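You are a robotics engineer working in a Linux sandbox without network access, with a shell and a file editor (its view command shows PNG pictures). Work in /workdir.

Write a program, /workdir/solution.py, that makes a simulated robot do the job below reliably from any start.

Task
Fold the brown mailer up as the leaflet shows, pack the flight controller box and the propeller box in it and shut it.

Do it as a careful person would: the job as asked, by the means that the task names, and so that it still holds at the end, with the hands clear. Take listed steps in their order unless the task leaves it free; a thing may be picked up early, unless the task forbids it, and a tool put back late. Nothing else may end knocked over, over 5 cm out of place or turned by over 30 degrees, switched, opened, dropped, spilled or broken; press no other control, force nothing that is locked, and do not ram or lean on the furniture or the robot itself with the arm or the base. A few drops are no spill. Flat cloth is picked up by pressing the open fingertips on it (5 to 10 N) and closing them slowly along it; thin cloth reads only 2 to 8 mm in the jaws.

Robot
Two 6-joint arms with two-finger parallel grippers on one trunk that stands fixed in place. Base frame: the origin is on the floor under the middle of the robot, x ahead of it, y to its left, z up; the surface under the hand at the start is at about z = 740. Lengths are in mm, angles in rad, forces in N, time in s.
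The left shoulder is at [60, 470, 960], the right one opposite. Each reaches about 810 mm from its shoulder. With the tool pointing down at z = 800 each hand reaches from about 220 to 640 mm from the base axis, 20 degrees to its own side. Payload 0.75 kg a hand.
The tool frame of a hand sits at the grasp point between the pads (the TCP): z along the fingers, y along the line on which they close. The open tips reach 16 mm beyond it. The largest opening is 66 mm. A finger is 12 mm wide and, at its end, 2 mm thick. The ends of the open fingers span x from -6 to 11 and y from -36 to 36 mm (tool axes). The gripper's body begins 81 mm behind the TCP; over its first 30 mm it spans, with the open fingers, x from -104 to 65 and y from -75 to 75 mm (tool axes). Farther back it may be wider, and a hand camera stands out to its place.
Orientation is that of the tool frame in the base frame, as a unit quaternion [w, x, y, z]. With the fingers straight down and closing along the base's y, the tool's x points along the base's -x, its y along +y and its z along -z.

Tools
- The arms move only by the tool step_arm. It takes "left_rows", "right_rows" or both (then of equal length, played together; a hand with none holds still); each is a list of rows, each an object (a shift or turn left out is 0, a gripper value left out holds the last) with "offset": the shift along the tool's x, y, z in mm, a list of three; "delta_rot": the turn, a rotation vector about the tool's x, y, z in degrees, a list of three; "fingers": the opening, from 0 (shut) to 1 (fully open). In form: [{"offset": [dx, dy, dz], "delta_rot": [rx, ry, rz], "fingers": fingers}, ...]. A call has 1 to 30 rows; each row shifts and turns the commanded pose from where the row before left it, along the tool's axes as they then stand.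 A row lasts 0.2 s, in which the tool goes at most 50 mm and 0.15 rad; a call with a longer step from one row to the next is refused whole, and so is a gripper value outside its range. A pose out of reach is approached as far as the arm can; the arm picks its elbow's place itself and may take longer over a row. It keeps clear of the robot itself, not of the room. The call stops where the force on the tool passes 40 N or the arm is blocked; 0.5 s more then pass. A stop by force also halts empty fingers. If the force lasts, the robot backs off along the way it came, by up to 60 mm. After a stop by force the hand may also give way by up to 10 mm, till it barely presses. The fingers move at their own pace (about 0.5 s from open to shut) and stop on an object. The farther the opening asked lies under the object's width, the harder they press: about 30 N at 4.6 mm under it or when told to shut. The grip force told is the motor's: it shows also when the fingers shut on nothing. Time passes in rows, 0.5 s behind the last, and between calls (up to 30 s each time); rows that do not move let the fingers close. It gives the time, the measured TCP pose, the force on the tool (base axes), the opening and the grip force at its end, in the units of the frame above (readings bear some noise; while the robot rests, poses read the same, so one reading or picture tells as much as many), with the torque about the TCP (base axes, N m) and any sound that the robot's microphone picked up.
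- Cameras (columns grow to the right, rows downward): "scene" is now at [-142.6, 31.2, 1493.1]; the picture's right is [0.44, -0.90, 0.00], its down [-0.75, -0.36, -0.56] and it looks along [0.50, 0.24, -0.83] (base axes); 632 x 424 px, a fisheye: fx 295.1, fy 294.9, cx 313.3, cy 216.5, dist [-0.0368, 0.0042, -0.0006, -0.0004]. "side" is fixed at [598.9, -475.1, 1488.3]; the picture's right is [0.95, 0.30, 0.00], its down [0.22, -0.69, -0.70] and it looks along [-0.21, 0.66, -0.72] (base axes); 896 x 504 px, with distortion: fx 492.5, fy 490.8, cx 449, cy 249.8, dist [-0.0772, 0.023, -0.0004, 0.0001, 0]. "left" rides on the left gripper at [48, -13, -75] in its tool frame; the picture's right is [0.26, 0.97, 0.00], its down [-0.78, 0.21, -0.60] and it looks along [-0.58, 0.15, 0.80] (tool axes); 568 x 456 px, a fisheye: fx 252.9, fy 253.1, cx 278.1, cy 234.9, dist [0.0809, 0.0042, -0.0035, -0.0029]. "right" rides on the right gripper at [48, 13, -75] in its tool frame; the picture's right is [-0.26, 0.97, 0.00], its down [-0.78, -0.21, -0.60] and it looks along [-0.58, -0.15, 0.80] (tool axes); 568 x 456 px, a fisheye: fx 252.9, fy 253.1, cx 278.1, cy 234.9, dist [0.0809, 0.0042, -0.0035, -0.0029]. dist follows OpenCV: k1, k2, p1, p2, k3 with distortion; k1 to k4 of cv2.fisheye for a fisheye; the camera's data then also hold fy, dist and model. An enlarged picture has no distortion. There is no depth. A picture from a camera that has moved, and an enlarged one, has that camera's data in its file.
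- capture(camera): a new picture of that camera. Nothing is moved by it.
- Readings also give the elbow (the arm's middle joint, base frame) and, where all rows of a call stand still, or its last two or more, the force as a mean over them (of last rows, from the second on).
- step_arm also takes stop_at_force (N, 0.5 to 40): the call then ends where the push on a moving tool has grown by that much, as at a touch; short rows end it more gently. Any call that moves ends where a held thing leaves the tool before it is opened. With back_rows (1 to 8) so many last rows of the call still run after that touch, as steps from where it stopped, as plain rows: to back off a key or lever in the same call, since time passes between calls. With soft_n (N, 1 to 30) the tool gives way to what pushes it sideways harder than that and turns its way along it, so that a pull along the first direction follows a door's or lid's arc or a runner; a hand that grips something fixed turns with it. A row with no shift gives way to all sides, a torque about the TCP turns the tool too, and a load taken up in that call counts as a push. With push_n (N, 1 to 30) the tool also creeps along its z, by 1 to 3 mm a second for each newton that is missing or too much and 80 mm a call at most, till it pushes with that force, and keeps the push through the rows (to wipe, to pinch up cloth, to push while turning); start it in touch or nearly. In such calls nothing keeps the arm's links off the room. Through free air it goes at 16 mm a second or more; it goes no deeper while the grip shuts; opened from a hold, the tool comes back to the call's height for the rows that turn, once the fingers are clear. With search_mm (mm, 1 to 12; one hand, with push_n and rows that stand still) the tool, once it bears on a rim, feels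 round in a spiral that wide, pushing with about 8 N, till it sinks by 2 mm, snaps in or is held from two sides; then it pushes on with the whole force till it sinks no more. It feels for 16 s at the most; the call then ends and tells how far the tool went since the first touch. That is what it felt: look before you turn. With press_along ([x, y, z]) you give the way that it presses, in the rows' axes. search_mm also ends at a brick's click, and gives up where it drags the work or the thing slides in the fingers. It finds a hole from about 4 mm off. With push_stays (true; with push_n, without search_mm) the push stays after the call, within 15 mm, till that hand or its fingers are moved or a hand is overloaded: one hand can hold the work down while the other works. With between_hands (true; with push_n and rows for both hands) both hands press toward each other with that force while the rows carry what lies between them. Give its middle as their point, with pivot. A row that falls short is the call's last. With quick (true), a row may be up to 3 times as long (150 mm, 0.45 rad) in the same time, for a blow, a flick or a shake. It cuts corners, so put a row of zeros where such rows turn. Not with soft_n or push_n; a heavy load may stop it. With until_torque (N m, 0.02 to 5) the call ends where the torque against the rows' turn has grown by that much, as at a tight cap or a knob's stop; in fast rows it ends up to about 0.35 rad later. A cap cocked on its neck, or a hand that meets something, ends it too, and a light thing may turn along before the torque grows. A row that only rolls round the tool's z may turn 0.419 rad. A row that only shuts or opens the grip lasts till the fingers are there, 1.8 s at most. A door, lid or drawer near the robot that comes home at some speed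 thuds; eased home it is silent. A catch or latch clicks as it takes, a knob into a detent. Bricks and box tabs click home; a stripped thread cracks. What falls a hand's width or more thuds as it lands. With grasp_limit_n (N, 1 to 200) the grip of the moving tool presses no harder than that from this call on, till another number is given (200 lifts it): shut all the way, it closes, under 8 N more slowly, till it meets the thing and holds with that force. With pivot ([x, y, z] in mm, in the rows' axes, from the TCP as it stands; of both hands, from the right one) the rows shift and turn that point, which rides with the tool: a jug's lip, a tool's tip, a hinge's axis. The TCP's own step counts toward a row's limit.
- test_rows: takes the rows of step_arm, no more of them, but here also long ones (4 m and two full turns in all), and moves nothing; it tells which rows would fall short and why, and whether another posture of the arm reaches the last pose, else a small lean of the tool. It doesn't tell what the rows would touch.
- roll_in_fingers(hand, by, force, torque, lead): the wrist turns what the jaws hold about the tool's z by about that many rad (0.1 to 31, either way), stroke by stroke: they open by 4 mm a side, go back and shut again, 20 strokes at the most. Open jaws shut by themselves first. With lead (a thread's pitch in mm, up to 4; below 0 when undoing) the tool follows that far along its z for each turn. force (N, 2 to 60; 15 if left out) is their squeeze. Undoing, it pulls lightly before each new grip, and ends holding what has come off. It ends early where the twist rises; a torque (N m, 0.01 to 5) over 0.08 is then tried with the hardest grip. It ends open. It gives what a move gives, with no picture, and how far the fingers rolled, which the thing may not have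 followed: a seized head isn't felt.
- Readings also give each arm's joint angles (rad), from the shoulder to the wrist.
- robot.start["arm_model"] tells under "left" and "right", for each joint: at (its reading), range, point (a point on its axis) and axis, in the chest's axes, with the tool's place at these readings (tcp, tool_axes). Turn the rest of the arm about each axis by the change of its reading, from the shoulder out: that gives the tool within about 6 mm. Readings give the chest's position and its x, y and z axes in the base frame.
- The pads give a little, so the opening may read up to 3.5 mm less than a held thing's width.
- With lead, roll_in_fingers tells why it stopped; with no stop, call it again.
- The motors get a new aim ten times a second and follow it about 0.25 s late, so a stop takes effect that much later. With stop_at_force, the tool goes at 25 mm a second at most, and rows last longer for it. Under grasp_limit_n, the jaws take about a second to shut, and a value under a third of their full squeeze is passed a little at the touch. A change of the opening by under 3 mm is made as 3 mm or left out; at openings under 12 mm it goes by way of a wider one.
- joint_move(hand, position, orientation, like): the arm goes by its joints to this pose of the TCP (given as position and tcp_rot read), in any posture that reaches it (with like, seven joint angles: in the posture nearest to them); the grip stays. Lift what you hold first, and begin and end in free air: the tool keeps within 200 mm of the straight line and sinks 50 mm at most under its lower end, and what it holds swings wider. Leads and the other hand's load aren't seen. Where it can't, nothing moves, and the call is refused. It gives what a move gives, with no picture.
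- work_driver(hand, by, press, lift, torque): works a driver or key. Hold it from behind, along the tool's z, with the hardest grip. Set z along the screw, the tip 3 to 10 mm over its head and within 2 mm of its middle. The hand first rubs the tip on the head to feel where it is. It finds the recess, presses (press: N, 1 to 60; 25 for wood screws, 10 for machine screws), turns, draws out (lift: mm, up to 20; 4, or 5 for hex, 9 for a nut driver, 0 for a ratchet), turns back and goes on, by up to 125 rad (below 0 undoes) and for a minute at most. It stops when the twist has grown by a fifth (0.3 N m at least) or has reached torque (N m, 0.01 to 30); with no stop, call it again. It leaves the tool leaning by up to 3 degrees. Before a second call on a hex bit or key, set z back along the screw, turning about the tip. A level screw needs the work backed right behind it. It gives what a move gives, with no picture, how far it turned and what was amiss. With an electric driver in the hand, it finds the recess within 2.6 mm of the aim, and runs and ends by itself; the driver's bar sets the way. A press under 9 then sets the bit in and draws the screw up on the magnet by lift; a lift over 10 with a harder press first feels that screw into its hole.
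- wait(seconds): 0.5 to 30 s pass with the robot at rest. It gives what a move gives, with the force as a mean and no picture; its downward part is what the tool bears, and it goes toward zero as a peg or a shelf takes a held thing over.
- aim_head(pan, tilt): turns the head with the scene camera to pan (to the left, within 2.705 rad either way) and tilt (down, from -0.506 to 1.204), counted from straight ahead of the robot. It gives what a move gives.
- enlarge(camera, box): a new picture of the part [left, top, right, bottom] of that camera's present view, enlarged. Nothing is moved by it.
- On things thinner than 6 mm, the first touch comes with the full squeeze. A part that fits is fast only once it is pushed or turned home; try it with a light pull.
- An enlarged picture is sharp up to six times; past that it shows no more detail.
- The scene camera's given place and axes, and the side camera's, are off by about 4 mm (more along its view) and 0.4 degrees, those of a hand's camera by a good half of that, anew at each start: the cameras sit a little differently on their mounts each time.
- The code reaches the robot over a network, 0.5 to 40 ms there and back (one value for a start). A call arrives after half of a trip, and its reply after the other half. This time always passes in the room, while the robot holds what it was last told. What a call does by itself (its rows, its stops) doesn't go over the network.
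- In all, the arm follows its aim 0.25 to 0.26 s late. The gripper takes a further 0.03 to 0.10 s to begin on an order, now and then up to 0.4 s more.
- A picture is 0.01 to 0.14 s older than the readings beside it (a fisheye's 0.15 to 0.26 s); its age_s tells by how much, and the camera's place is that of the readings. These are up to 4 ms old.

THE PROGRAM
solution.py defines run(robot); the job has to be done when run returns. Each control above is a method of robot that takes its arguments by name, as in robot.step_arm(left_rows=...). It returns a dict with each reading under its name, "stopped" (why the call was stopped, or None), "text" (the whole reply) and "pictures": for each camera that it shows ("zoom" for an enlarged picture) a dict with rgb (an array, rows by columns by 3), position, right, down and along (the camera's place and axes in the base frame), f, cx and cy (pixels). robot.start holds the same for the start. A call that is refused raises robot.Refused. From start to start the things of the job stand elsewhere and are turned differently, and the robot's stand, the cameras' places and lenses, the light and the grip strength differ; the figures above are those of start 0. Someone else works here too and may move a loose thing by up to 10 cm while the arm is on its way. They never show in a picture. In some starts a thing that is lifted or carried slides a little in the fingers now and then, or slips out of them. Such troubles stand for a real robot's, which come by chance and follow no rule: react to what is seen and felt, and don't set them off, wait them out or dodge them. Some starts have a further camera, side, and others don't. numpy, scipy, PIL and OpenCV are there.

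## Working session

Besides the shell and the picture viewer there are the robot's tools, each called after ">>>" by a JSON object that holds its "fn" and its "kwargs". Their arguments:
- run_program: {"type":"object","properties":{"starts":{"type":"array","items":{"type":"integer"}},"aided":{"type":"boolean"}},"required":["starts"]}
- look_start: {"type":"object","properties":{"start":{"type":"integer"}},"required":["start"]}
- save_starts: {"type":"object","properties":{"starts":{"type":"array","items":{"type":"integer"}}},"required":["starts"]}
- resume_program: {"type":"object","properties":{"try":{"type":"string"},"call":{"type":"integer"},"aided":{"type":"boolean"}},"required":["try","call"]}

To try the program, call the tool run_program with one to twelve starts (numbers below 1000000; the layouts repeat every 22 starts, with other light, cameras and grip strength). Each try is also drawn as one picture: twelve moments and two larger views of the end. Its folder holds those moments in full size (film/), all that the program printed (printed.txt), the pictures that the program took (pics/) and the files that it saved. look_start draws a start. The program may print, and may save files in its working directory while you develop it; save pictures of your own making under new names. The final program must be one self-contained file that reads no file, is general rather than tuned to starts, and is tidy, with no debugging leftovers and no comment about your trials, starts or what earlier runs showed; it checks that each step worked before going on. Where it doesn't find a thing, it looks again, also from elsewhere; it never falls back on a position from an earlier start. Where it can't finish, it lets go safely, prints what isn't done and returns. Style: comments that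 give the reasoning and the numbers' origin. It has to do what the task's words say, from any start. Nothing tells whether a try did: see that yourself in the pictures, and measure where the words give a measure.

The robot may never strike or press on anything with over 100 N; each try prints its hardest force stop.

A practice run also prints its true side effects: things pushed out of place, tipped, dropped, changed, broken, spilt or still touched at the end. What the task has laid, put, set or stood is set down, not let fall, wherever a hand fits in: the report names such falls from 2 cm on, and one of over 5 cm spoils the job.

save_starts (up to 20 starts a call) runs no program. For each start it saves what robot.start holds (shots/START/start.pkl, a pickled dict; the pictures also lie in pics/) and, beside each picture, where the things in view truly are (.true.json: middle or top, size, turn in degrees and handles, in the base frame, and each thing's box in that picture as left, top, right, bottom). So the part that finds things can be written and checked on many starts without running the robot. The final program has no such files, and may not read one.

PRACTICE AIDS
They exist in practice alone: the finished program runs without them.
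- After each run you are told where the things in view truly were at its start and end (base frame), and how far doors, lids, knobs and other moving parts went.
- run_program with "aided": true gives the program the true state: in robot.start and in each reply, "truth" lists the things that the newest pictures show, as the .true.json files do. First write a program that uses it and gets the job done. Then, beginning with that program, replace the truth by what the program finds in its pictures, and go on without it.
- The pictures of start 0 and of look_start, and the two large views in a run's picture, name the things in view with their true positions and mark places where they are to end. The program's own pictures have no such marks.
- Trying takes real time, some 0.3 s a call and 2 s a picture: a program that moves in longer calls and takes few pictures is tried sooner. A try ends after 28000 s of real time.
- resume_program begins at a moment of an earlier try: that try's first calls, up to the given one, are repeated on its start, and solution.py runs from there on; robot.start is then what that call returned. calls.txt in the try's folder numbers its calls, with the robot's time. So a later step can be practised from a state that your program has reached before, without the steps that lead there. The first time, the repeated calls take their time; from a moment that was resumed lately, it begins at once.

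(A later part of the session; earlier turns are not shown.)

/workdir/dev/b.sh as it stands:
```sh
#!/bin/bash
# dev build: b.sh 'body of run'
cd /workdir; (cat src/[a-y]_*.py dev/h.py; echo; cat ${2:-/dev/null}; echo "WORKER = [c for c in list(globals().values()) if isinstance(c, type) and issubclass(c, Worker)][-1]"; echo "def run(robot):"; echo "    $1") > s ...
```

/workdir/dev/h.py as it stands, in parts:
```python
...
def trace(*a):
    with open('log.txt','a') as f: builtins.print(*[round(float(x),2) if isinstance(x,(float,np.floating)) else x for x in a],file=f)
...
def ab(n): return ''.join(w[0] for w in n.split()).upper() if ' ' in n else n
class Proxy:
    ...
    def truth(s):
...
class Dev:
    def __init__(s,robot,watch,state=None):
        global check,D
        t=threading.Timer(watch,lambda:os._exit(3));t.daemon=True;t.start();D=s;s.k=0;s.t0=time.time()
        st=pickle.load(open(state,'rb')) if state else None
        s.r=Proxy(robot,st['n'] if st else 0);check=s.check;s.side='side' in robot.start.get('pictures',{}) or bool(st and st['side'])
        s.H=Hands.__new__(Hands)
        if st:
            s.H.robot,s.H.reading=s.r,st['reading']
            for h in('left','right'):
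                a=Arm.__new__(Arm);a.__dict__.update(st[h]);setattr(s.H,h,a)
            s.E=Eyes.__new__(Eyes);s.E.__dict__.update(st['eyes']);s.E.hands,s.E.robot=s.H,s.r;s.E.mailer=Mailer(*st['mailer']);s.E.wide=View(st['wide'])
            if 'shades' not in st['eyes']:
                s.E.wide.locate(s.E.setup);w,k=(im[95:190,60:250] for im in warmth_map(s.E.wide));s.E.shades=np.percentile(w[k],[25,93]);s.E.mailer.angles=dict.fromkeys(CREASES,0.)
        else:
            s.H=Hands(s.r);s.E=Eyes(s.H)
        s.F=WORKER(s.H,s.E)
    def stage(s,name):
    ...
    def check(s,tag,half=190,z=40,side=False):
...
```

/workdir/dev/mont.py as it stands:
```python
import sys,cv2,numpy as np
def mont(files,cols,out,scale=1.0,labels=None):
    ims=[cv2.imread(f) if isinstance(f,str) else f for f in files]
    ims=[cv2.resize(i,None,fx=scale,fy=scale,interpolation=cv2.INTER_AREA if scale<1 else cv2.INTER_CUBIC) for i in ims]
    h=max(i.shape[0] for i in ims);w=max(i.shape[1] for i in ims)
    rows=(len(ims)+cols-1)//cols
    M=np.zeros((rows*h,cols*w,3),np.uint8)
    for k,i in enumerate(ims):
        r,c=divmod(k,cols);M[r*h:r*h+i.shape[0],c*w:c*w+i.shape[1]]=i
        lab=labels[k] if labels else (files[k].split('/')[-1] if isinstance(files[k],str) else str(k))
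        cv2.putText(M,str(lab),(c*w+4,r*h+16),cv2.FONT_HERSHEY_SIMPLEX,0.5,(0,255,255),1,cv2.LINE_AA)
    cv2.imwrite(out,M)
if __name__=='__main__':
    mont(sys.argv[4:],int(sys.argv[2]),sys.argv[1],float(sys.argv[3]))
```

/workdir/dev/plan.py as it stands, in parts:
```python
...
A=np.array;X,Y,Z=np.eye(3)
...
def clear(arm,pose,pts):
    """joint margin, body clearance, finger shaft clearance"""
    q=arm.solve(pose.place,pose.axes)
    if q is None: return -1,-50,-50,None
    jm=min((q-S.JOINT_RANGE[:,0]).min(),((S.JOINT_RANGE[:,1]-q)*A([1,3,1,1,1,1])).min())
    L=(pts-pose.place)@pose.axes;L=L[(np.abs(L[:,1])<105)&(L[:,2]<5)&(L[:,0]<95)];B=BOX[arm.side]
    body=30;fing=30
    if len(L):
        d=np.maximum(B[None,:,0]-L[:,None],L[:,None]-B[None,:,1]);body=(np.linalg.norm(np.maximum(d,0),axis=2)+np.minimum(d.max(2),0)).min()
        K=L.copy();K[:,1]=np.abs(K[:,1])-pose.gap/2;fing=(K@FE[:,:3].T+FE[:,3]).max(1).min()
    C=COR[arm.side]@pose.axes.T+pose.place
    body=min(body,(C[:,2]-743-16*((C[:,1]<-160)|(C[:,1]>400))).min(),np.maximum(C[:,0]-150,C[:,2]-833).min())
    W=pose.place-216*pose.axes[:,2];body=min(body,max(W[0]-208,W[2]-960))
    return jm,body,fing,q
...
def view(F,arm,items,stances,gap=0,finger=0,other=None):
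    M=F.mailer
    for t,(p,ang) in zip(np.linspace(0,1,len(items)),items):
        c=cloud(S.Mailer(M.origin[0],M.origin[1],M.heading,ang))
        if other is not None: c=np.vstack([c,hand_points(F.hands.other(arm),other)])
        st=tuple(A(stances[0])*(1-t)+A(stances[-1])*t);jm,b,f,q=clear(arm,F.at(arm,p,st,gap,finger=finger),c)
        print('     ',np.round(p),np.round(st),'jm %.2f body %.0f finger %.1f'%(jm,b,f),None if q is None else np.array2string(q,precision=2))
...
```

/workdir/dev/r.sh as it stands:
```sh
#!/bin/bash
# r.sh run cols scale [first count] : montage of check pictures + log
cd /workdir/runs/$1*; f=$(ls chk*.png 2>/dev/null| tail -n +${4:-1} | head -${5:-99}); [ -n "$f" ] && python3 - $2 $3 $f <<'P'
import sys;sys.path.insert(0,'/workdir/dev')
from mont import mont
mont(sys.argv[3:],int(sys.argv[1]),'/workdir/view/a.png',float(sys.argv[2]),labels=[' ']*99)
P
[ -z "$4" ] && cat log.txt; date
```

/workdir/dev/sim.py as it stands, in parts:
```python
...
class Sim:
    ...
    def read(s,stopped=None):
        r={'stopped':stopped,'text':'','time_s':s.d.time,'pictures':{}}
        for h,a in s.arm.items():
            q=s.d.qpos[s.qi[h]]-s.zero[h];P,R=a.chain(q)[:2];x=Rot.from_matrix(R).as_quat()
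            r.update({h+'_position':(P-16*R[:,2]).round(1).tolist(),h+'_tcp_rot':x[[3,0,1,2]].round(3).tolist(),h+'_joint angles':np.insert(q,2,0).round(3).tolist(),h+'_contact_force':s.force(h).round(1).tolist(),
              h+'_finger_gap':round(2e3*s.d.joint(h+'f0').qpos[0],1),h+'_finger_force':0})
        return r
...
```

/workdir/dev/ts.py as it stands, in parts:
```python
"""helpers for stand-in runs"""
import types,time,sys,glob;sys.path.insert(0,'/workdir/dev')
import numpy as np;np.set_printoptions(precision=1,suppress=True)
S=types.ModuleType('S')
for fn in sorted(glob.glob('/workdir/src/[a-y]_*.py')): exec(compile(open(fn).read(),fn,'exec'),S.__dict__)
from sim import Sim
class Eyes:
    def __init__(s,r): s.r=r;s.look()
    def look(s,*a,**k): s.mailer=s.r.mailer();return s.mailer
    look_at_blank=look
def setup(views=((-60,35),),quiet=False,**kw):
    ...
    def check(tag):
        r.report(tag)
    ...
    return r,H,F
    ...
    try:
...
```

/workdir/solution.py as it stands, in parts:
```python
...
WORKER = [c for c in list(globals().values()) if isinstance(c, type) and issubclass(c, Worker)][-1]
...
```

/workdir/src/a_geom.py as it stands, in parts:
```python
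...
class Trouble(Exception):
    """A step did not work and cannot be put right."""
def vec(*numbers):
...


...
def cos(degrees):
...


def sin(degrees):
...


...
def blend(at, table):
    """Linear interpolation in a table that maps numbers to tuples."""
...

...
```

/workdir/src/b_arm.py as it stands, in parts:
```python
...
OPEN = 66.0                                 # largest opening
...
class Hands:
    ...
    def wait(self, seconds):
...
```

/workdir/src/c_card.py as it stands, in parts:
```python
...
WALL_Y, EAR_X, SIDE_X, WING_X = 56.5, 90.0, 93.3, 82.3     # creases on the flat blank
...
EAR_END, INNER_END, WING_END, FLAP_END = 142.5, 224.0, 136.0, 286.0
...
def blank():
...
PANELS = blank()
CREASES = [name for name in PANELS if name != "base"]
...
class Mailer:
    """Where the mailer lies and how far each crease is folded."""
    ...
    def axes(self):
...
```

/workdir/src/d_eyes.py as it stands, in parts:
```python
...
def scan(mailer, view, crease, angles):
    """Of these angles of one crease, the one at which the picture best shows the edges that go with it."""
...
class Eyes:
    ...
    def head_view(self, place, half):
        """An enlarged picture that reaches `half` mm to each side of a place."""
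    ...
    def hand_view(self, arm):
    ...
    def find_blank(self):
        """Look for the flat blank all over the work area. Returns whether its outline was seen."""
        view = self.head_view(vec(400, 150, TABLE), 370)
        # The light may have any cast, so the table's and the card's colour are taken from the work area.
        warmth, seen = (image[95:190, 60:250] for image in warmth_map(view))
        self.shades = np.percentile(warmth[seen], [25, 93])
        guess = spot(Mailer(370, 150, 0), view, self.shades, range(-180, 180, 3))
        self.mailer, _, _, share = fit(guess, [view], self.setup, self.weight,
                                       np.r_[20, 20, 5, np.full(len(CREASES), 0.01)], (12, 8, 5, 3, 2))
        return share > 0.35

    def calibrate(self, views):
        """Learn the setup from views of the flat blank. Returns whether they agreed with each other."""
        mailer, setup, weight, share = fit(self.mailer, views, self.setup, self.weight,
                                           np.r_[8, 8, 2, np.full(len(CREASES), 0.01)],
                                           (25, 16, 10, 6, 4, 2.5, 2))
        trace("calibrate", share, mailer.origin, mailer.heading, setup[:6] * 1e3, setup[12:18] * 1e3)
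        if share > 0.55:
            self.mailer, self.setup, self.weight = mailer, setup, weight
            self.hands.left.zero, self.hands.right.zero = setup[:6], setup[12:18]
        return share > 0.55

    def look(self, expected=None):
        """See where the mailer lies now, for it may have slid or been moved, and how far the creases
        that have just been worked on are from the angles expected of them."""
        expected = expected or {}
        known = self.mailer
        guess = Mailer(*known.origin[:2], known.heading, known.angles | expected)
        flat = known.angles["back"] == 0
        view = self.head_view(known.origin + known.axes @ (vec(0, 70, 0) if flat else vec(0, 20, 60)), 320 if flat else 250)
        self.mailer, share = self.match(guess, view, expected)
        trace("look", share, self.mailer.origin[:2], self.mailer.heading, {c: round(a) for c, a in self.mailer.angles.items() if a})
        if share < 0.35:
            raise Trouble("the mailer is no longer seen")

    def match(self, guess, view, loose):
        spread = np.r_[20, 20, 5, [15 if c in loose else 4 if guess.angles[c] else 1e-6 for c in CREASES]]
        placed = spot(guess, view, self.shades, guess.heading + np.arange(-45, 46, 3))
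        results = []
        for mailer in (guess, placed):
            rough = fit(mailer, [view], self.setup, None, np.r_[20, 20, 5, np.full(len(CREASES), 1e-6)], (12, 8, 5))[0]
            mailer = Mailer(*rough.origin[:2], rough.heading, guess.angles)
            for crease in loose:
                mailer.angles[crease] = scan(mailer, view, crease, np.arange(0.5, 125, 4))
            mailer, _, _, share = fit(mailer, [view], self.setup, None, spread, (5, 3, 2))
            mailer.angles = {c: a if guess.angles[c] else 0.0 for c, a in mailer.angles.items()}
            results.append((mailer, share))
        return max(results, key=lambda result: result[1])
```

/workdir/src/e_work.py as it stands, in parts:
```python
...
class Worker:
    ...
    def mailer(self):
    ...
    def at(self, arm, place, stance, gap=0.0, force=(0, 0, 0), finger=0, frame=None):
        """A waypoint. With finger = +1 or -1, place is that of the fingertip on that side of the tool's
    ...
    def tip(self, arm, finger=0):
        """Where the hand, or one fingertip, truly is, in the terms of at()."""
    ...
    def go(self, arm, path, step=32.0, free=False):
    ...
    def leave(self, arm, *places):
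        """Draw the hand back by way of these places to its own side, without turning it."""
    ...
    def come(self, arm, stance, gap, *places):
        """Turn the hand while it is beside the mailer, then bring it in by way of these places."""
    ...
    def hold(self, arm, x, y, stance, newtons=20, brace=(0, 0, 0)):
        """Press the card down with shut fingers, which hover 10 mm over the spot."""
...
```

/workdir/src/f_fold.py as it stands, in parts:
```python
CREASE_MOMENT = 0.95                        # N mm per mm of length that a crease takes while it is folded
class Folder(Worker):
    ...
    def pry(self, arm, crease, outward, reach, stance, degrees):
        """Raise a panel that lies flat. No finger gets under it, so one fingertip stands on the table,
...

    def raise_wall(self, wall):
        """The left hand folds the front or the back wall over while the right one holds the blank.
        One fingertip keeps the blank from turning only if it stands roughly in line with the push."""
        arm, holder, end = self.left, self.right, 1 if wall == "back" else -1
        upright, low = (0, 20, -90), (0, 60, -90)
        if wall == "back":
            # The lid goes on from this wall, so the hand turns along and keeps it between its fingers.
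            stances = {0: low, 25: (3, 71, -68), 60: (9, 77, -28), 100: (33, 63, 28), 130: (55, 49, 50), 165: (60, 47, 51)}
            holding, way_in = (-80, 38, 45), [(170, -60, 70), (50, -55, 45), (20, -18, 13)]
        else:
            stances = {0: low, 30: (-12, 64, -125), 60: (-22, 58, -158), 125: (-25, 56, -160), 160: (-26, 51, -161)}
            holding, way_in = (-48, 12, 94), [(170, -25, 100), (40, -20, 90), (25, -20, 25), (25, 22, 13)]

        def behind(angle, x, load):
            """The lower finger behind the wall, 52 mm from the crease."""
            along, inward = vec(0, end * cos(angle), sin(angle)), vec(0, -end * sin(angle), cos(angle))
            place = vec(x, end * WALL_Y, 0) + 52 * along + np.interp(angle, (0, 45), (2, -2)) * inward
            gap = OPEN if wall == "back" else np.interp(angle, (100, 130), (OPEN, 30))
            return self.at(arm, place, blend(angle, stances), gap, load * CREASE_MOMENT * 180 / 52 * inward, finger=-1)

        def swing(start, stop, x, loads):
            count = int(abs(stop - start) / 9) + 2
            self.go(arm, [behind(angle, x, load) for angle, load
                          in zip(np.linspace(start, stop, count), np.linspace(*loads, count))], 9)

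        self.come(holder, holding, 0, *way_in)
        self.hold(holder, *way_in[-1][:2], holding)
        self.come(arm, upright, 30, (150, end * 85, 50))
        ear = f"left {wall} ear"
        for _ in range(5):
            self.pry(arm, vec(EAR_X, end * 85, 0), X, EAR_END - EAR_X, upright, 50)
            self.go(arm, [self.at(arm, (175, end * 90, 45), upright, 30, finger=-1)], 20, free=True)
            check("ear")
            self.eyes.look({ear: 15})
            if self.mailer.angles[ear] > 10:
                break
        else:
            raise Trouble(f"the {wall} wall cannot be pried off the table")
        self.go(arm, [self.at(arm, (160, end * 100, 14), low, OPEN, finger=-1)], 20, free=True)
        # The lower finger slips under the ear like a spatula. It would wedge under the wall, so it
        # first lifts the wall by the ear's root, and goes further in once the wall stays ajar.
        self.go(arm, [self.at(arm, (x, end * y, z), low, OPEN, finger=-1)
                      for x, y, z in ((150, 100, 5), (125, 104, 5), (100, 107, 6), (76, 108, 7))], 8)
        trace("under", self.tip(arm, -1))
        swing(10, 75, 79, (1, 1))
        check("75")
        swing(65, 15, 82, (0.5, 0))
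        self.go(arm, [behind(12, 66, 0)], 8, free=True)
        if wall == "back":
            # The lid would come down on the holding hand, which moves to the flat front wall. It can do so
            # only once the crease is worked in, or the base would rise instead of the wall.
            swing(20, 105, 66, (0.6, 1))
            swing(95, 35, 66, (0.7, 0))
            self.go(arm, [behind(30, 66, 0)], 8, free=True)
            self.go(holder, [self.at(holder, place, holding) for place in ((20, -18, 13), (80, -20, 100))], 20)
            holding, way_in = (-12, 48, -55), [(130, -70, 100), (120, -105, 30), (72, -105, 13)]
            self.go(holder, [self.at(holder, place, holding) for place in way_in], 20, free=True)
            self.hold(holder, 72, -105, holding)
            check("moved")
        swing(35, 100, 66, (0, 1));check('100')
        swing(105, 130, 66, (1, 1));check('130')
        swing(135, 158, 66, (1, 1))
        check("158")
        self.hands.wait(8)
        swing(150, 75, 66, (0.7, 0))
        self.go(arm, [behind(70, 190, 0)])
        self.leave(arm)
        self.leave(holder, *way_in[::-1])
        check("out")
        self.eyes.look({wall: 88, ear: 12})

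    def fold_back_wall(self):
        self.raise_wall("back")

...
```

View /workdir/view/a.png

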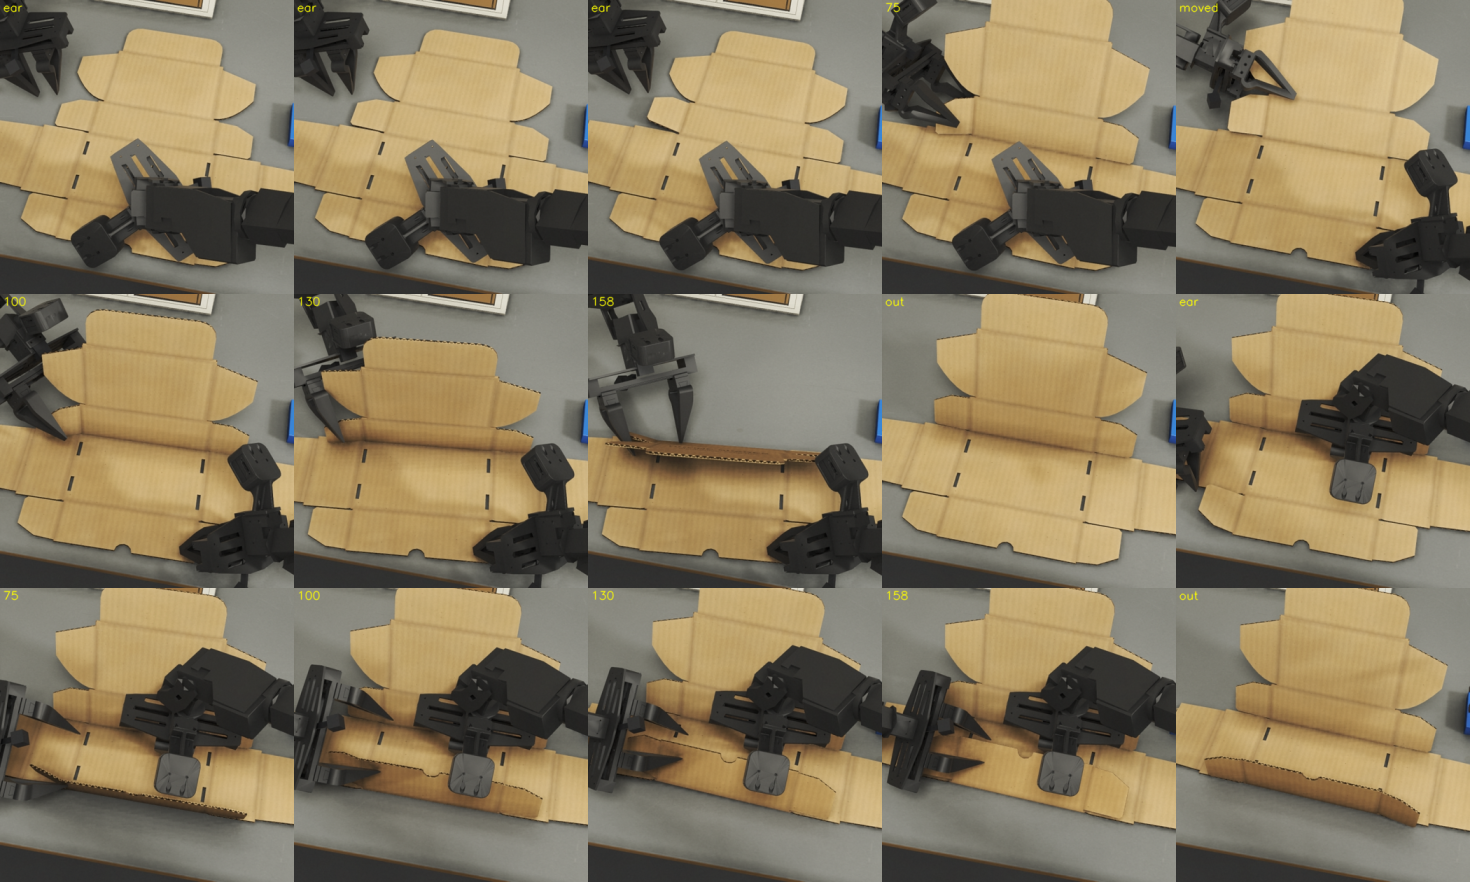

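```bash
cd /workdir; python3 - <<'E'
s=open('src/d_eyes.py').read()
s=s.replace("{c: round(a) for c, a in self.mailer.angles.items() if a})","' '.join(f'{ab(c)}={a:.0f}' for c, a in self.mailer.angles.items() if abs(a) > 2.5))")
s=s.replace('''        return share > 0.35

    def calibrate''','''        self.mailer.angles = dict.fromkeys(CREASES, 0.0)
        return share > 0.35

    def calibrate''')
s=s.replace('''            self.mailer, self.setup, self.weight = mailer, setup, weight
''','''            self.mailer, self.setup, self.weight = Mailer(*mailer.origin[:2], mailer.heading), setup, weight
''')
s=s.replace("(12, 8, 5, 3, 2))\n        self.mailer.angles","(12, 8, 5, 3, 2))\n        self.mailer.angles")
open('src/d_eyes.py','w').write(s)
s=open('dev/ts.py').read()
s=s.replace("from sim import Sim","from sim import Sim\nS.ab=lambda n:''.join(w[0] for w in n.split()).upper() if ' ' in n else n")
open('dev/ts.py','w').write(s)
s=open('dev/h.py').read()
s=s.replace("        s.F=WORKER","        if st: s.E.mailer.angles={c:a if abs(a)>2.5 or c in('lid',) and st['mailer'][3]['back']>5 else 0. for c,a in s.E.mailer.angles.items()}\n        s.F=WORKER")
s+='''
def angle(name):
    v=D.E.head_view(D.E.mailer.origin+D.E.mailer.axes@(PANELS[name].pivot*1.3+vec(0,PANELS[name].outline[:,1].mean(),0)),60);return D.r.truth()[1].get(name)
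'''
open('dev/h.py','w').write(s)
E
cat > /tmp/x.py <<'E'
def pr():
    F=D.F;arm,holder=F.left,F.right
    holding, way_in = (-80, 38, 45), [(170, -60, 70), (50, -55, 45), (20, -18, 13)]
    F.come(holder, holding, 0, *way_in);F.hold(holder, 20,-18, holding)
    stance=(0,20,-90);F.come(arm, stance, 30, (150, 85, 50))
    crease=vec(EAR_X,85,0);outward=X;reach=52.5;finger=-1
    def pose(radius, angle, force, lift=0.0):
        along = outward * cos(angle) + Z * sin(angle)
        return F.at(arm, crease + radius * along + lift * Z, stance, 30, force, finger)
    def log(t): trace(t,F.tip(arm,-1),F.mailer.axes.T@np.array(F.hands.reading['left_contact_force'])*vec(-1,1,1),F.tip(holder),angle('left back ear'))
    F.go(arm, [pose(reach + 6, 0, 0 * Z, 11)], 16, free=True);log('hover')
    F.go(arm, [pose(reach + 6, 0, -4 * Z)], 4);log('floor')
    crease[2]=F.tip(arm,-1)[2]
    F.go(arm, [pose(reach + 6, 0, -2 * Z - 2 * outward)], 3);log('a')
    F.go(arm, [pose(reach, 0, -2 * Z - 8 * outward)], 3);log('edge')
    v=D.E.hand_view(arm);cv2.imwrite('hand.png',v.picture['rgb'][...,::-1])
    radius = (F.tip(arm, finger) - crease) @ outward
    for a in (0,3,6,9,14,20,26,32,40):
        F.go(arm,[pose(radius, a, -6 * (outward * cos(a) + Z * sin(a)) + Z)],7);log(a)
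E
dev/b.sh "Dev(robot,900,'/workdir/runs/032_start7/st_align.pkl').do(pr)" /tmp/x.py
```

```text
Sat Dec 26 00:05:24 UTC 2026
```

>>> {"fn": "resume_program", "kwargs": {"try": "032_start7", "call": 54, "aided": true}}

```text
start 7: the program ran to its end; ended at 118 s after 33 calls; force stops 0; side effects: mailer is still touched; picture: runs/033_start7/film.png
truly, at the start (base frame, mm): brown mailer middle [339.0, 153.0, 741.0], turned -92.0 degrees; flight controller box middle [507.0, -133.0, 749.0], turned 0.0 degrees; brown mailer inside top [343.0, 153.0, 743.0], turned -92.0 degrees; propeller box middle [360.0, 479.0, 749.0], turned 1.0 degrees; brown mailer right wall top middle [333.0, -7.0, 741.0], turned to 0.0 degrees (shut 90.0, open 0.0); brown mailer right inner wall middle [331.0, -41.0, 741.0], turned to 0.0 degrees (shut 90.0, open 0.0); brown mailer right outer wall middle [334.0, 28.0, 741.0], turned to -0.0 degrees (shut 90.0, open 0.0); brown mailer left inner wall middle [347.0, 347.0, 741.0], turned to 0.0 degrees (shut 90.0, open 0.0); brown mailer right back ear middle [421.0, 35.0, 741.0], turned to 0.0 degrees (shut 90.0, open 0.0); brown mailer left wall top middle [346.0, 313.0, 741.0], turned to 0.0 degrees (shut 90.0, open 0.0); brown mailer right front ear middle [248.0, 42.0, 741.0], turned to -0.0 degrees (shut 90.0, open 0.0); brown mailer left outer wall middle [344.0, 278.0, 741.0], turned to -0.0 degrees (shut 90.0, open 0.0); brown mailer left back ear middle [431.0, 264.0, 741.0], turned to 0.0 degrees (shut 90.0, open 0.0); brown mailer right lid wing middle [510.0, 41.0, 741.0], turned to 0.0 degrees (shut 90.0, open 0.0); brown mailer left front ear middle [257.0, 272.0, 741.0], turned to -0.0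 degrees (shut 90.0, open 0.0); brown mailer back wall middle [427.0, 150.0, 741.0], turned to -0.0 degrees (shut 90.0, open 0.0)
truly, at the end (base frame, mm): brown mailer middle [380.0, 86.0, 741.0], turned -92.0 degrees; flight controller box middle [507.0, -133.0, 749.0], turned 0.0 degrees; brown mailer inside top [384.0, 86.0, 743.0], turned -92.0 degrees; propeller box middle [360.0, 479.0, 749.0], turned 1.0 degrees; brown mailer left back ear middle [470.0, 199.0, 742.0], turned to -0.0 degrees (shut 90.0, open 0.0); brown mailer front wall middle [293.0, 89.0, 742.0], turned to 0.3 degrees (shut 90.0, open 0.0); brown mailer left outer wall middle [384.0, 211.0, 741.0], turned to 0.0 degrees (shut 90.0, open 0.0); brown mailer left wall top middle [385.0, 246.0, 742.0], turned to 0.5 degrees (shut 90.0, open 0.0); brown mailer right outer wall middle [377.0, -39.0, 742.0], turned to 0.3 degrees (shut 90.0, open 0.0); brown mailer right front ear middle [290.0, -26.0, 742.0], turned to 0.2 degrees (shut 90.0, open 0.0); brown mailer left lid wing middle [558.0, 187.0, 742.0], turned to 0.0 degrees (shut 90.0, open 0.0); brown mailer left inner wall middle [386.0, 280.0, 742.0], turned to -0.0 degrees (shut 90.0, open 0.0); brown mailer back wall middle [468.0, 84.0, 741.0], turned to 0.0 degrees (shut 90.0, open 0.0); brown mailer right wall top middle [376.0, -73.0, 742.0], turned to 0.9 degrees (shut 90.0, open 0.0); brown mailer right back ear middle [464.0, -31.0, 742.0], turned to 0.1 degrees (shut 90.0, open 0.0); brown mailer left front ear middle [297.0, 204.0, 742.0], turned to 0.0 degrees (shut 90.0, open 0.0)
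truly, parts that move: brown mailer right wall top turns from 90 (shut) to 0 (open) degrees: 0 at the start, 0 to 1.2 on the way, 0.9 at the end; brown mailer right inner wall turns from 90 (shut) to 0 (open) degrees: 0 at the start, 0 to 0.1 on the way, 0.1 at the end; brown mailer right outer wall turns from 90 (shut) to 0 (open) degrees: -0 at the start, -0 to 0.3 on the way, 0.3 at the end; brown mailer left inner wall turns from 90 (shut) to 0 (open) degrees: 0 at the start, 0 to 0 on the way, -0 at the end; brown mailer right back ear turns from 90 (shut) to 0 (open) degrees: 0 at the start, 0 to 0.1 on the way, 0.1 at the end; brown mailer left wall top turns from 90 (shut) to 0 (open) degrees: 0 at the start, 0 to 0.5 on the way, 0.5 at the end; brown mailer right front ear turns from 90 (shut) to 0 (open) degrees: -0 at the start, -0 to 0.2 on the way, 0.2 at the end; brown mailer left outer wall turns from 90 (shut) to 0 (open) degrees: -0 at the start, -0 to -0 on the way, 0 at the end
```

```bash
cd /workdir; cut -c1-300 runs/033*/log.txt
```

```text
hold [ 22.6 -18.6   2. ]
hover [149.   86.4  11.7] [ 2.3 -3.5  1.1] [ 22.9 -18.3   2.1] 0.0
floor [149.5  83.    1. ] [ 3.5 -0.2 13. ] [ 22.9 -18.2   2. ] 0.0
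a [144.6  82.5   2. ] [ 2.5 -2.  -1. ] [ 22.8 -18.3   2.1] 0.0
edge [141.6  84.    1.6] [12.1 -2.8  3.9] [ 24.  -18.7   1.8] -0.0
0 [140.7  85.1   2.9] [ 8.8 -2.6 -0.1] [ 24.2 -18.6   1.9] 1.6
3 [140.2  85.9   4.2] [ 4.8  3.9 -2.3] [ 24.4 -18.4   1.9] 2.7
6 [139.7  86.3   7.4] [ 5.3  3.6 -3.4] [ 24.6 -18.3   1.9] 6.4
9 [139.3  86.2   9.7] [ 5.2  0.9 -2.3] [ 24.6 -18.4   1.9] 9.1
14 [135.6  84.2  15.1] [ 1.4  0.9 -2.6] [ 24.6 -18.4   1.9] -0.0
20 [120.5  76.5  19.7] [-0.9  0.3 -2.4] [ 24.6 -18.3   1.9] -0.0
26 [119.7  75.7  23.2] [ 1.4  0.6 -2.8] [ 24.6 -18.4   1.9] -0.0
32 [117.4  74.8  27.3] [-0.2  0.5 -3. ] [ 24.6 -18.4   1.9] -0.0
40 [115.2  74.7  32.4] [-0.   0.2 -2.8] [ 24.6 -18.4   1.9] -0.0
== stage pr call 87 t118 real 45
```

```bash
cd /workdir; python3 - <<'E'
s=open('src/f_fold.py').read()
a=s.index('    def raise_wall(self, wall):'); b=s.index('    def fold_back_wall')
new='''    def raise_wall(self, wall):
        """The left hand folds the front or the back wall over while the right one holds the blank.
        One fingertip keeps the blank from turning only if it stands roughly in line with the push."""
        arm, holder, ear, end = self.left, self.right, f"left {wall} ear", 1 if wall == "back" else -1
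        upright, low = (0, 20, -90), (0, 60, -90)
        if wall == "back":
            # The lid goes on from this wall, so the hand turns along and keeps it between its fingers.
            stances = {0: low, 25: (3, 71, -68), 60: (9, 77, -28), 100: (33, 63, 28), 130: (55, 49, 50), 165: (60, 47, 51)}
            holding, way_in, near, far = (-68, 41, 48), [(170, -50, 70), (50, -35, 45)], (20, 40), (20, -20)
        else:
            stances = {0: low, 30: (-12, 64, -125), 60: (-22, 58, -158), 125: (-25, 56, -160), 160: (-26, 51, -161)}
            holding, way_in, near, far = (-40, 12, 85), [(170, -20, 100), (40, -20, 90)], (25, -22), (25, 24)

        def behind(angle, x, load):
            """The lower finger behind the wall, 52 mm from the crease. Past 134 degrees the ears' roots
            bear on the base and take some 10 N more."""
            along, inward = vec(0, end * cos(angle), sin(angle)), vec(0, -end * sin(angle), cos(angle))
            place = vec(x, end * WALL_Y, 0) + 52 * along + np.interp(angle, (0, 45), (2, -2)) * inward
            gap = OPEN if wall == "back" else np.interp(angle, (100, 130), (OPEN, 30))
            force = CREASE_MOMENT * 180 / 52 * inward - np.interp(angle, (125, 158), (0, 10)) * Z
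            return self.at(arm, place, blend(angle, stances), gap, load * force, finger=-1)

        def swing(start, stop, x, loads):
            count = int(abs(stop - start) / 9) + 2
            self.go(arm, [behind(angle, x, load) for angle, load
                          in zip(np.linspace(start, stop, count), np.linspace(*loads, count))], 9)

        self.come(holder, holding, 0, *way_in, (*near, 13))
        self.hold(holder, *near, holding)
        self.come(arm, upright, 30, (150, end * 85, 50))
        for _ in range(5):
            self.pry(arm, vec(EAR_X, end * 76, 0), X, EAR_END - EAR_X, upright, 50)
            self.go(arm, [self.at(arm, (175, end * 90, 45), upright, 30, finger=-1)], 20, free=True)
            self.eyes.look({ear: 15})
            if self.mailer.angles[ear] > 10:
                break
        else:
            raise Trouble(f"the {wall} wall cannot be pried off the table")
        self.go(arm, [self.at(arm, (160, end * 100, 14), low, OPEN, finger=-1)], 20, free=True)
        # The lower finger slips under the ear like a spatula. It would wedge under the wall, so it
        # first lifts the wall by the ear's root, and goes further in once the wall stays ajar.
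        self.go(arm, [self.at(arm, (x, end * y, z), low, OPEN, finger=-1)
                      for x, y, z in ((150, 100, 5), (125, 104, 5), (100, 107, 6), (76, 108, 7))], 8)
        trace("under", self.tip(arm, -1))
        swing(10, 75, 79, (1, 1))
        check("75")
        swing(65, 15, 82, (0.5, 0))
        self.go(arm, [behind(12, 66, 0)], 8, free=True)
        # The wall would come down on the holding hand, which therefore steps back.
        self.go(holder, [self.at(holder, (*spot, 13), holding) for spot in (near, far)], 16, free=True)
        self.hold(holder, *far, holding)
        swing(20, 110, 66, (0.6, 1));check('110')
        swing(115, 135, 66, (1, 1));check('135')
        swing(140, 158, 66, (1, 1))
        self.hands.wait(10)
        check("158")
        swing(150, 75, 66, (0.7, 0))
        self.go(arm, [behind(70, 190, 0)])
        self.leave(arm)
        self.leave(holder, (*far, 13), *way_in[::-1])
        check("out")
        self.eyes.look({wall: 88, ear: 1} | ({"lid": -10} if wall == "back" else {"right front ear": -5}))

'''
open('src/f_fold.py','w').write(s[:a]+new+s[b:])
s=open('src/d_eyes.py').read()
s=s.replace("scan(mailer, view, crease, np.arange(0.5, 125, 4))","scan(mailer, view, crease, np.arange(-29.5, 125, 4))")
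open('src/d_eyes.py','w').write(s)
s=open('dev/plan.py').read()
s=s.replace("np.maximum(C[:,0]-150,C[:,2]-833).min()","np.maximum(C[:,0]-185,C[:,2]-860).min()")
open('dev/plan.py','w').write(s)
E
cd dev; cat > p3.py <<'E'
from plan import *
r,H,F=setup(pose=(372,90,-90))
L,R=H.left,H.right
view(F,R,[(A([170,-50,70]),{}),(A([50,-35,45]),{'back':90}),(A([20,40,3]),{'back':78}),(A([20,-20,3]),{'back':125})],[(-68,41,48)])
view(F,R,[(A([170,-20,100]),{'back':85,'front':85}),(A([40,-20,90]),{'back':85,'front':85}),(A([25,-22,3]),{'front':78,'back':85}),(A([25,24,3]),{'front':150,'back':75})],[(-40,12,85)])
E
python3 p3.py; cd ..; dev/b.sh "Dev(robot,1500).do('survey','align','fold_back_wall','fold_front_wall')"
```

```text
      [170 -50  70] [-68.  41.  48.] jm 0.39 body -12 finger 30.0 [ 1.2   0.42  2.06 -1.34  0.51 -0.03]
      [ 50 -35  45] [-68.  41.  48.] jm 0.52 body -4 finger 46.7 [ 1.26  0.75  1.51 -1.01  0.64 -0.38]
      [20 40  3] [-68.  41.  48.] jm 0.50 body 16 finger 6.3 [ 1.15  1.    1.16 -0.89  0.62 -0.61]
      [ 20 -20   3] [-68.  41.  48.] jm 0.53 body -14 finger 6.3 [ 1.25  0.93  1.3  -0.98  0.65 -0.42]
      [170 -20 100] [-40.  12.  85.] jm 0.71 body 72 finger 71.7 [ 0.93  0.45  1.66 -0.02  0.83 -2.11]
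      [ 40 -20  90] [-40.  12.  85.] jm 0.70 body 54 finger 69.7 [ 1.07  0.83  1.   -0.05  1.11 -1.96]
      [ 25 -22   3] [-40.  12.  85.] jm 0.57 body 16 finger 4.7 [ 1.09  1.02  0.94 -0.05  0.98 -1.94]
      [25 24  3] [-40.  12.  85.] jm 0.20 body 6 finger 1.3 [ 1.02  1.14  0.69 -0.03  1.1  -2.02]
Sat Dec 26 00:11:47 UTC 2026
```

```bash
cd /workdir; sed -i 's/(-68, 41, 48), \[(170, -50, 70), (50, -35, 45)\]/(-72, 39, 42), [(170, -20, 80), (50, -15, 45)]/' src/f_fold.py; dev/b.sh "Dev(robot,1500).do('survey','align','fold_back_wall','fold_front_wall')"
```

```text
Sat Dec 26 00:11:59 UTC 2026
```

>>> {"fn": "run_program", "kwargs": {"starts": [7,22], "aided": true}}

```text
start 7: the program ran to its end; ended at 224 s after 125 calls; force stops 0; side effects: mailer is still touched; picture: runs/034_start7/film.png
truly, at the start (base frame, mm): brown mailer middle [339.0, 153.0, 741.0], turned -92.0 degrees; flight controller box middle [507.0, -133.0, 749.0], turned 0.0 degrees; brown mailer inside top [343.0, 153.0, 743.0], turned -92.0 degrees; propeller box middle [360.0, 479.0, 749.0], turned 1.0 degrees; brown mailer right wall top middle [333.0, -7.0, 741.0], turned to 0.0 degrees (shut 90.0, open 0.0); brown mailer right inner wall middle [331.0, -41.0, 741.0], turned to 0.0 degrees (shut 90.0, open 0.0); brown mailer right outer wall middle [334.0, 28.0, 741.0], turned to -0.0 degrees (shut 90.0, open 0.0); brown mailer left inner wall middle [347.0, 347.0, 741.0], turned to 0.0 degrees (shut 90.0, open 0.0); brown mailer right back ear middle [421.0, 35.0, 741.0], turned to 0.0 degrees (shut 90.0, open 0.0); brown mailer left wall top middle [346.0, 313.0, 741.0], turned to 0.0 degrees (shut 90.0, open 0.0); brown mailer right front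 ear middle [248.0, 42.0, 741.0], turned to -0.0 degrees (shut 90.0, open 0.0); brown mailer left outer wall middle [344.0, 278.0, 741.0], turned to -0.0 degrees (shut 90.0, open 0.0); brown mailer left back ear middle [431.0, 264.0, 741.0], turned to 0.0 degrees (shut 90.0, open 0.0); brown mailer right lid wing middle [510.0, 41.0, 741.0], turned to 0.0 degrees (shut 90.0, open 0.0); brown mailer left front ear middle [257.0, 272.0, 741.0], turned to -0.0 degrees (shut 90.0, open 0.0); brown mailer back wall middle [427.0, 150.0, 741.0], turned to -0.0 degrees (shut 90.0, open 0.0)
truly, at the end (base frame, mm): brown mailer middle [368.0, 89.0, 741.0], turned -83.0 degrees; flight controller box middle [507.0, -133.0, 749.0], turned 0.0 degrees; brown mailer inside top [372.0, 90.0, 743.0], turned -83.0 degrees; propeller box middle [360.0, 479.0, 749.0], turned 1.0 degrees; brown mailer front wall middle [281.0, 78.0, 741.0], turned to 0.0 degrees (shut 90.0, open 0.0); brown mailer left front ear middle [267.0, 192.0, 742.0], turned to 0.0 degrees (shut 90.0, open 0.0); brown mailer right outer wall middle [384.0, -35.0, 742.0], turned to 0.2 degrees (shut 90.0, open 0.0); brown mailer right front ear middle [296.0, -36.0, 742.0], turned to 0.2 degrees (shut 90.0, open 0.0); brown mailer back wall middle [443.0, 99.0, 767.0], turned to 52.6 degrees (shut 90.0, open 0.0); brown mailer left wall top middle [347.0, 248.0, 742.0], turned to 1.1 degrees (shut 90.0, open 0.0); brown mailer left inner wall middle [343.0, 282.0, 742.0], turned to -0.0 degrees (shut 90.0, open 0.0); brown mailer left outer wall middle [352.0, 213.0, 742.0], turned to 0.1 degrees (shut 90.0, open 0.0); brown mailer right back ear middle [456.0, -15.0, 765.0], turned to 0.1 degrees (shut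 90.0, open 0.0); brown mailer right wall top middle [388.0, -69.0, 742.0], turned to 0.7 degrees (shut 90.0, open 0.0); brown mailer right inner wall middle [392.0, -103.0, 742.0], turned to 0.0 degrees (shut 90.0, open 0.0); brown mailer left back ear middle [422.0, 211.0, 769.0], turned to 14.6 degrees (shut 90.0, open 0.0)
truly, parts that move: brown mailer right wall top turns from 90 (shut) to 0 (open) degrees: 0 at the start, 0 to 1.2 on the way, 0.7 at the end; brown mailer right inner wall turns from 90 (shut) to 0 (open) degrees: 0 at the start, 0 to 0.1 on the way, 0 at the end; brown mailer right outer wall turns from 90 (shut) to 0 (open) degrees: -0 at the start, -0 to 0.3 on the way, 0.2 at the end; brown mailer left inner wall turns from 90 (shut) to 0 (open) degrees: 0 at the start, 0 to 0 on the way, -0 at the end; brown mailer right back ear turns from 90 (shut) to 0 (open) degrees: 0 at the start, 0 to 0.1 on the way, 0.1 at the end; brown mailer left wall top turns from 90 (shut) to 0 (open) degrees: 0 at the start, 0 to 2.4 on the way, 1.1 at the end; brown mailer right front ear turns from 90 (shut) to 0 (open) degrees: -0 at the start, -0 to 0.2 on the way, 0.2 at the end; brown mailer left outer wall turns from 90 (shut) to 0 (open) degrees: -0 at the start, -1 to 0.2 on the way, 0.1 at the end

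start 22: the program ran to its end; ended at 216 s after 112 calls; force stops 0; side effects: none; picture: runs/034_start22/film.png
truly, at the start (base frame, mm): brown mailer middle [330.0, 68.0, 741.0], turned -88.0 degrees; flight controller box middle [538.0, -115.0, 749.0], turned 69.0 degrees; brown mailer inside top [334.0, 69.0, 743.0], turned -88.0 degrees; propeller box middle [361.0, 431.0, 749.0], turned -167.0 degrees; brown mailer right outer wall middle [335.0, -56.0, 741.0], turned to -0.0 degrees (shut 90.0, open 0.0); brown mailer right wall top middle [336.0, -91.0, 741.0], turned to 0.0 degrees (shut 90.0, open 0.0); brown mailer right inner wall middle [338.0, -126.0, 741.0], turned to 0.0 degrees (shut 90.0, open 0.0); brown mailer right back ear middle [421.0, -43.0, 741.0], turned to 0.0 degrees (shut 90.0, open 0.0); brown mailer right front ear middle [248.0, -50.0, 741.0], turned to -0.0 degrees (shut 90.0, open 0.0); brown mailer back wall middle [418.0, 72.0, 741.0], turned to -0.0 degrees (shut 90.0, open 0.0); brown mailer front wall middle [242.0, 65.0, 741.0], turned to -0.0 degrees (shut 90.0, open 0.0); brown mailer right lid wing middle [509.0, -29.0, 741.0], turned to 0.0 degrees (shut 90.0, open 0.0); small white pack middle [378.0, -243.0, 749.0], turned -86.0 degrees; small blue pack middle [298.0, -243.0, 749.0], turned -88.0 degrees; brown mailer left inner wall middle [321.0, 262.0, 741.0], turned to 0.0 degrees (shut 90.0, open 0.0); brown mailer left wall top middle [323.0, 228.0, 741.0], turned to 0.0 degrees (shut 90.0, open 0.0)
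truly, at the end (base frame, mm): brown mailer middle [362.0, 82.0, 741.0], turned -89.0 degrees; flight controller box middle [538.0, -115.0, 749.0], turned 69.0 degrees; brown mailer inside top [366.0, 83.0, 743.0], turned -89.0 degrees; propeller box middle [361.0, 431.0, 749.0], turned -167.0 degrees; brown mailer right inner wall middle [366.0, -112.0, 742.0], turned to -0.0 degrees (shut 90.0, open 0.0); brown mailer left inner wall middle [358.0, 277.0, 742.0], turned to -0.0 degrees (shut 90.0, open 0.0); brown mailer right wall top middle [366.0, -77.0, 742.0], turned to 0.6 degrees (shut 90.0, open 0.0); brown mailer left wall top middle [359.0, 242.0, 742.0], turned to 0.6 degrees (shut 90.0, open 0.0); small white pack middle [378.0, -243.0, 749.0], turned -86.0 degrees; brown mailer left front ear middle [300.0, 196.0, 771.0], turned to -2.8 degrees (shut 90.0, open 0.0); brown mailer right outer wall middle [365.0, -43.0, 742.0], turned to 0.2 degrees (shut 90.0, open 0.0); brown mailer right front ear middle [302.0, -33.0, 771.0], turned to -10.4 degrees (shut 90.0, open 0.0); brown mailer right back ear middle [441.0, -31.0, 764.0], turned to 0.0 degrees (shut 90.0, open 0.0); small blue pack middle [298.0, -243.0, 749.0], turned -88.0 degrees; brown mailer left outer wall middle [360.0, 207.0, 742.0], turned to 0.0 degrees (shut 90.0, open 0.0); brown mailer right lid wing middle [497.0, -20.0, 832.0], turned to 0.0 degrees (shut 90.0, open 0.0)
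truly, parts that move: brown mailer right outer wall turns from 90 (shut) to 0 (open) degrees: -0 at the start, -0 to 1.8 on the way, 0.2 at the end; brown mailer right wall top turns from 90 (shut) to 0 (open) degrees: 0 at the start, 0 to 0.7 on the way, 0.6 at the end; brown mailer right inner wall turns from 90 (shut) to 0 (open) degrees: 0 at the start, 0 to 0 on the way, -0 at the end; brown mailer right back ear turns from 90 (shut) to 0 (open) degrees: 0 at the start, 0 to 0.1 on the way, 0 at the end; brown mailer right front ear turns from 90 (shut) to 0 (open) degrees: -0 at the start, -24.3 to 0.2 on the way, -10.4 at the end; brown mailer back wall turns from 90 (shut) to 0 (open) degrees: -0 at the start, -0 to 101.3 on the way, 49.7 at the end; brown mailer front wall turns from 90 (shut) to 0 (open) degrees: -0 at the start, -0 to 145.2 on the way, 86.1 at the end; brown mailer right lid wing turns from 90 (shut) to 0 (open) degrees: 0 at the start, 0 to 0 on the way, 0 at the end
```

```bash
cd /workdir; dev/r.sh 034_start22 5 0.7 | cut -c1-250; dev/r.sh 034_start7 5 0.7| cut -c1-250
```

```text
calibrate 0.82 [331.9  68.  740. ] -87.37 [  7.7   4.8  -7.4 -20.9  -3.7 -45.8] [-13.   -3.8   9.7  25.1 -20.2 -49.6]
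== stage survey call 32 t51 real 58
look 0.83 [332.   68.2] -87.4 
align [40.  21.8  0. ] -2.6
lag [array([-0.1,  8.8, -0. ]), array([-6.5, -8.2, -0. ])]
look 0.75 [369.   83.1] -91.11 
align [3.  6.9 0. ] 1.11
== stage align call 44 t73 real 88
hold [22.5 39.4  4.4]
edge 0.14 [141.1  74.9   0.6]
look 0.81 [369.1  82.4] -91.45 LBE=16
under [ 89.4 112.    1.6]
[75] M[367.0, 82.0, 741.0] y-92.0 t0 LBE=18 back=70  | l [89 46 62] e[ 5 4 -1] F[ 2 4 -3] g66 | r [23 38 4] e[ 2 -1 0] F[-2 2 22] g0
hold [ 21.5 -23.8   4.7]
[110] M[361.0, 80.0, 741.0] y-90.0 t0 LBE=18 back=97  | l [85 18 53] e[-1 3 1] F[0 3 3] g66 | r [ 24 -28  5] e[ 2 -4 0] F[-7 1 20] g0
[135] M[353.0, 84.0, 741.0] y-85.0 t0 LBE=18 back=98  | l [99 11 40] e[ 7 10 -0] F[ 0 11 9] g66 | r [ 22 -34  5] e[ 1 -10 -0] F[-4 0 22] g0
[158] M[353.0, 84.0, 742.0] y-85.0 t0 LBE=15 LT=2 back=101  | l [100  9 37] e[ 8 19 12] F[ 1 12 26] g66 | r [ 23 -34  5] e[ 1 -10  0] F[-3 0 22] g0
[out] M[353.0, 83.0, 742.0] y-84.0 t0 LBE=15  | l [237 -1 120] e[ 0 -1 1] F[ 0 3 -2] g66 | r [238  1 123] e[0 0 0] F[-3 1 -2] g0
look 0.81 [355.7  82.9] -84.06 back=56 lid=-3 LBE=15
== stage fold_back_wall call 78 t144 real 190
hold [ 26.9 -23.4   3.8]
edge 0.13 [142.5 -76.5   0.1]
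look 0.76 [355.8  83.2] -83.99 back=55 lid=-3 LFE=17 LBE=15
under [  88.6 -102.9    3.7]
[75] M[353.0, 83.0, 741.0] y-83.0 t0 LFE=20 front=70 back=52 LBE=15  | l [ 85 -47 64] e[ 8 -2 -6] F[ 5 -6 -6] g66 | r [ 29 -24  4] e[ 2 -1 -0] F[ 0 1 23] g0
  SHORT call 95 ["left hand out of reach, approached as far as the arm can: row 5 (row 5: the arm would meet the robot's body; short by 4.0 mm and 0.052 rad)"]
hold [25.8 22.9  3.6]
[110] M[359.0, 84.0, 742.0] y-87.0 t0 LFE=20 back=50 front=98 LBE=15  | l [ 61 -20 72] e[-3 -1 6] F[ 6 -10  8] g54 | r [26 23 4] e[0 1 0] F[-3 3 22] g0
[135] M[361.0, 84.0, 744.0] y-88.0 t2 LFE=19 front=114 back=50 LO=-7 RO=2 LT=6 LBE=15  | l [ 59 -16 54] e[-6 -7 7] F[ 9 -13 18] g32 | r [26 25 6] e[0 2 2] F[-3 2 23] g0
[158] M[363.0, 83.0, 741.0] y-89.0 t0 LFE=-25 front=145 back=50 RFE=-24 LBE=15  | l [60 -3 30] e[-4 -7 0] F[ 4 -9 14] g30 | r [27 26 3] e[ 1 3 -0] F[-1 3 21] g0
[out] M[362.0, 82.0, 741.0] y-89.0 t0 LFE=-3 RFE=-10  | l [231  2 122] e[-0 1 1] F[ 1 0 -4] g66 | r [232  2 121] e[0 0 0] F[-4 4 -1] g0
look 0.79 [364.2  82.1] -88.71 front=85 back=53 lid=-4 LFE=-3 LBE=14 RFE=-11
== stage fold_front_wall call 112 t216 real 297
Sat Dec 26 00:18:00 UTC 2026
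calibrate 0.81 [337.8 159.8 740. ] -92.32 [ -9.2  -3.3   7.7  -4.    5.1 -23.9] [-16.4  -5.2   2.8  79.1 -11.  -94.4]
== stage survey call 32 t51 real 59
look 0.78 [337.1 159.6] -92.34 
align [ 34.9 -69.6   0. ] 2.34
lag [array([-7.7,  1.6, -0. ]), array([ -1.2, -41.1,  -0. ])]
look 0.8 [371.9  99.9] -89.1 
align [ 0.1 -9.9  0. ] -0.9
lag [array([-5.7, -1.2, -0. ]), array([-10.2, -18.1,  -0. ])]
look 0.82 [376.9  89.8] -89.74 
align [-4.9  0.2  0. ] -0.26
== stage align call 54 t94 real 117
hold [20.4 39.8  1.9]
edge 0.67 [143.5  74.3   0.9]
look 0.84 [378.9  93.3] -90.0 LBE=17
under [ 91.  114.8   3.4]
[75] M[381.0, 87.0, 741.0] y-90.0 t0 LBE=20 back=65  | l [92 52 64] e[ 8 10 1] F[ 4 4 -1] g66 | r [25 37 2] e[ 1 -0 0] F[-0 0 23] g0
hold [ 22.6 -24.    1.7]
[110] M[376.0, 87.0, 742.0] y-88.0 t0 LBE=19 back=97  | l [87 20 53] e[1 5 1] F[-0 4 0] g66 | r [ 23 -28  2] e[ 0 -4 0] F[-4 3 21] g0
[135] M[368.0, 90.0, 741.0] y-83.0 t0 LBE=18 back=98  | l [99 12 42] e[ 7 11 2] F[-1 10 10] g66 | r [ 22 -34  2] e[ -1 -10  0] F[-1 -1 23] g0
[158] M[367.0, 90.0, 742.0] y-83.0 t0 LBE=15 LT=2 back=102  | l [99 10 39] e[ 7 21 14] F[ 0 10 27] g66 | r [ 22 -34  2] e[ -1 -10  0] F[-0 -2 22] g0
[out] M[368.0, 90.0, 742.0] y-83.0 t0 LBE=14  | l [234  1 120] e[ 0 -1 0] F[-1 3 -3] g66 | r [235  2 122] e[0 0 0] F[-6 2 -2] g0
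look 0.75 [366.3  96.7] -82.7 back=56 lid=-3 LBE=15
== stage fold_back_wall call 88 t165 real 217
hold [ 27.  -24.2   1.3]
edge 0.72 [137.4 -76.1   3.2]
look 0.66 [366.4  96.5] -82.64 back=56 lid=-3 LBE=15
edge 0.78 [137.2 -76.9   3.3]
look 0.62 [366.4  96.3] -82.61 back=56 lid=-3 LBE=15
edge 0.6 [131.6 -79.8   4. ]
look 0.63 [366.2  96.2] -82.62 back=55 lid=-3 LBE=15
edge 0.79 [137.7 -76.9   3.4]
look 0.63 [365.9  95.9] -82.63 back=55 lid=-3 LBE=15
edge 0.73 [131.7 -79.5   4. ]
look 0.66 [365.7  95.8] -82.63 back=56 lid=-3 LBE=15
Traceback (most recent call last):
  File "solution.py", line 1025, in do
    (getattr(s.F,f) if isinstance(f,str) else f)();s.stage(f if isinstance(f,str) else f.__name__)
    ~~~~~~~~~~~~~~~~~~~~~~~~~~~~~~~~~~~~~~~~~~~~^^
  File "solution.py", line 900, in fold_front_wall
    self.raise_wall("front")
    ~~~~~~~~~~~~~~~^^^^^^^^^
  File "solution.py", line 870, in raise_wall
    raise Trouble(f"the {wall} wall cannot be pried off the table")
<run_path>.Trouble: the front wall cannot be pried off the table

[ERR] M[368.0, 89.0, 741.0] y-83.0 t0 back=53 LBE=15  | l [161 -90 49] e[0 0 0] F[-3 1 -2] g30 | r [ 27 -24  1] e[ 1 -0 -0] F[-1 3 21] g0
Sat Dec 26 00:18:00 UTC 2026
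```

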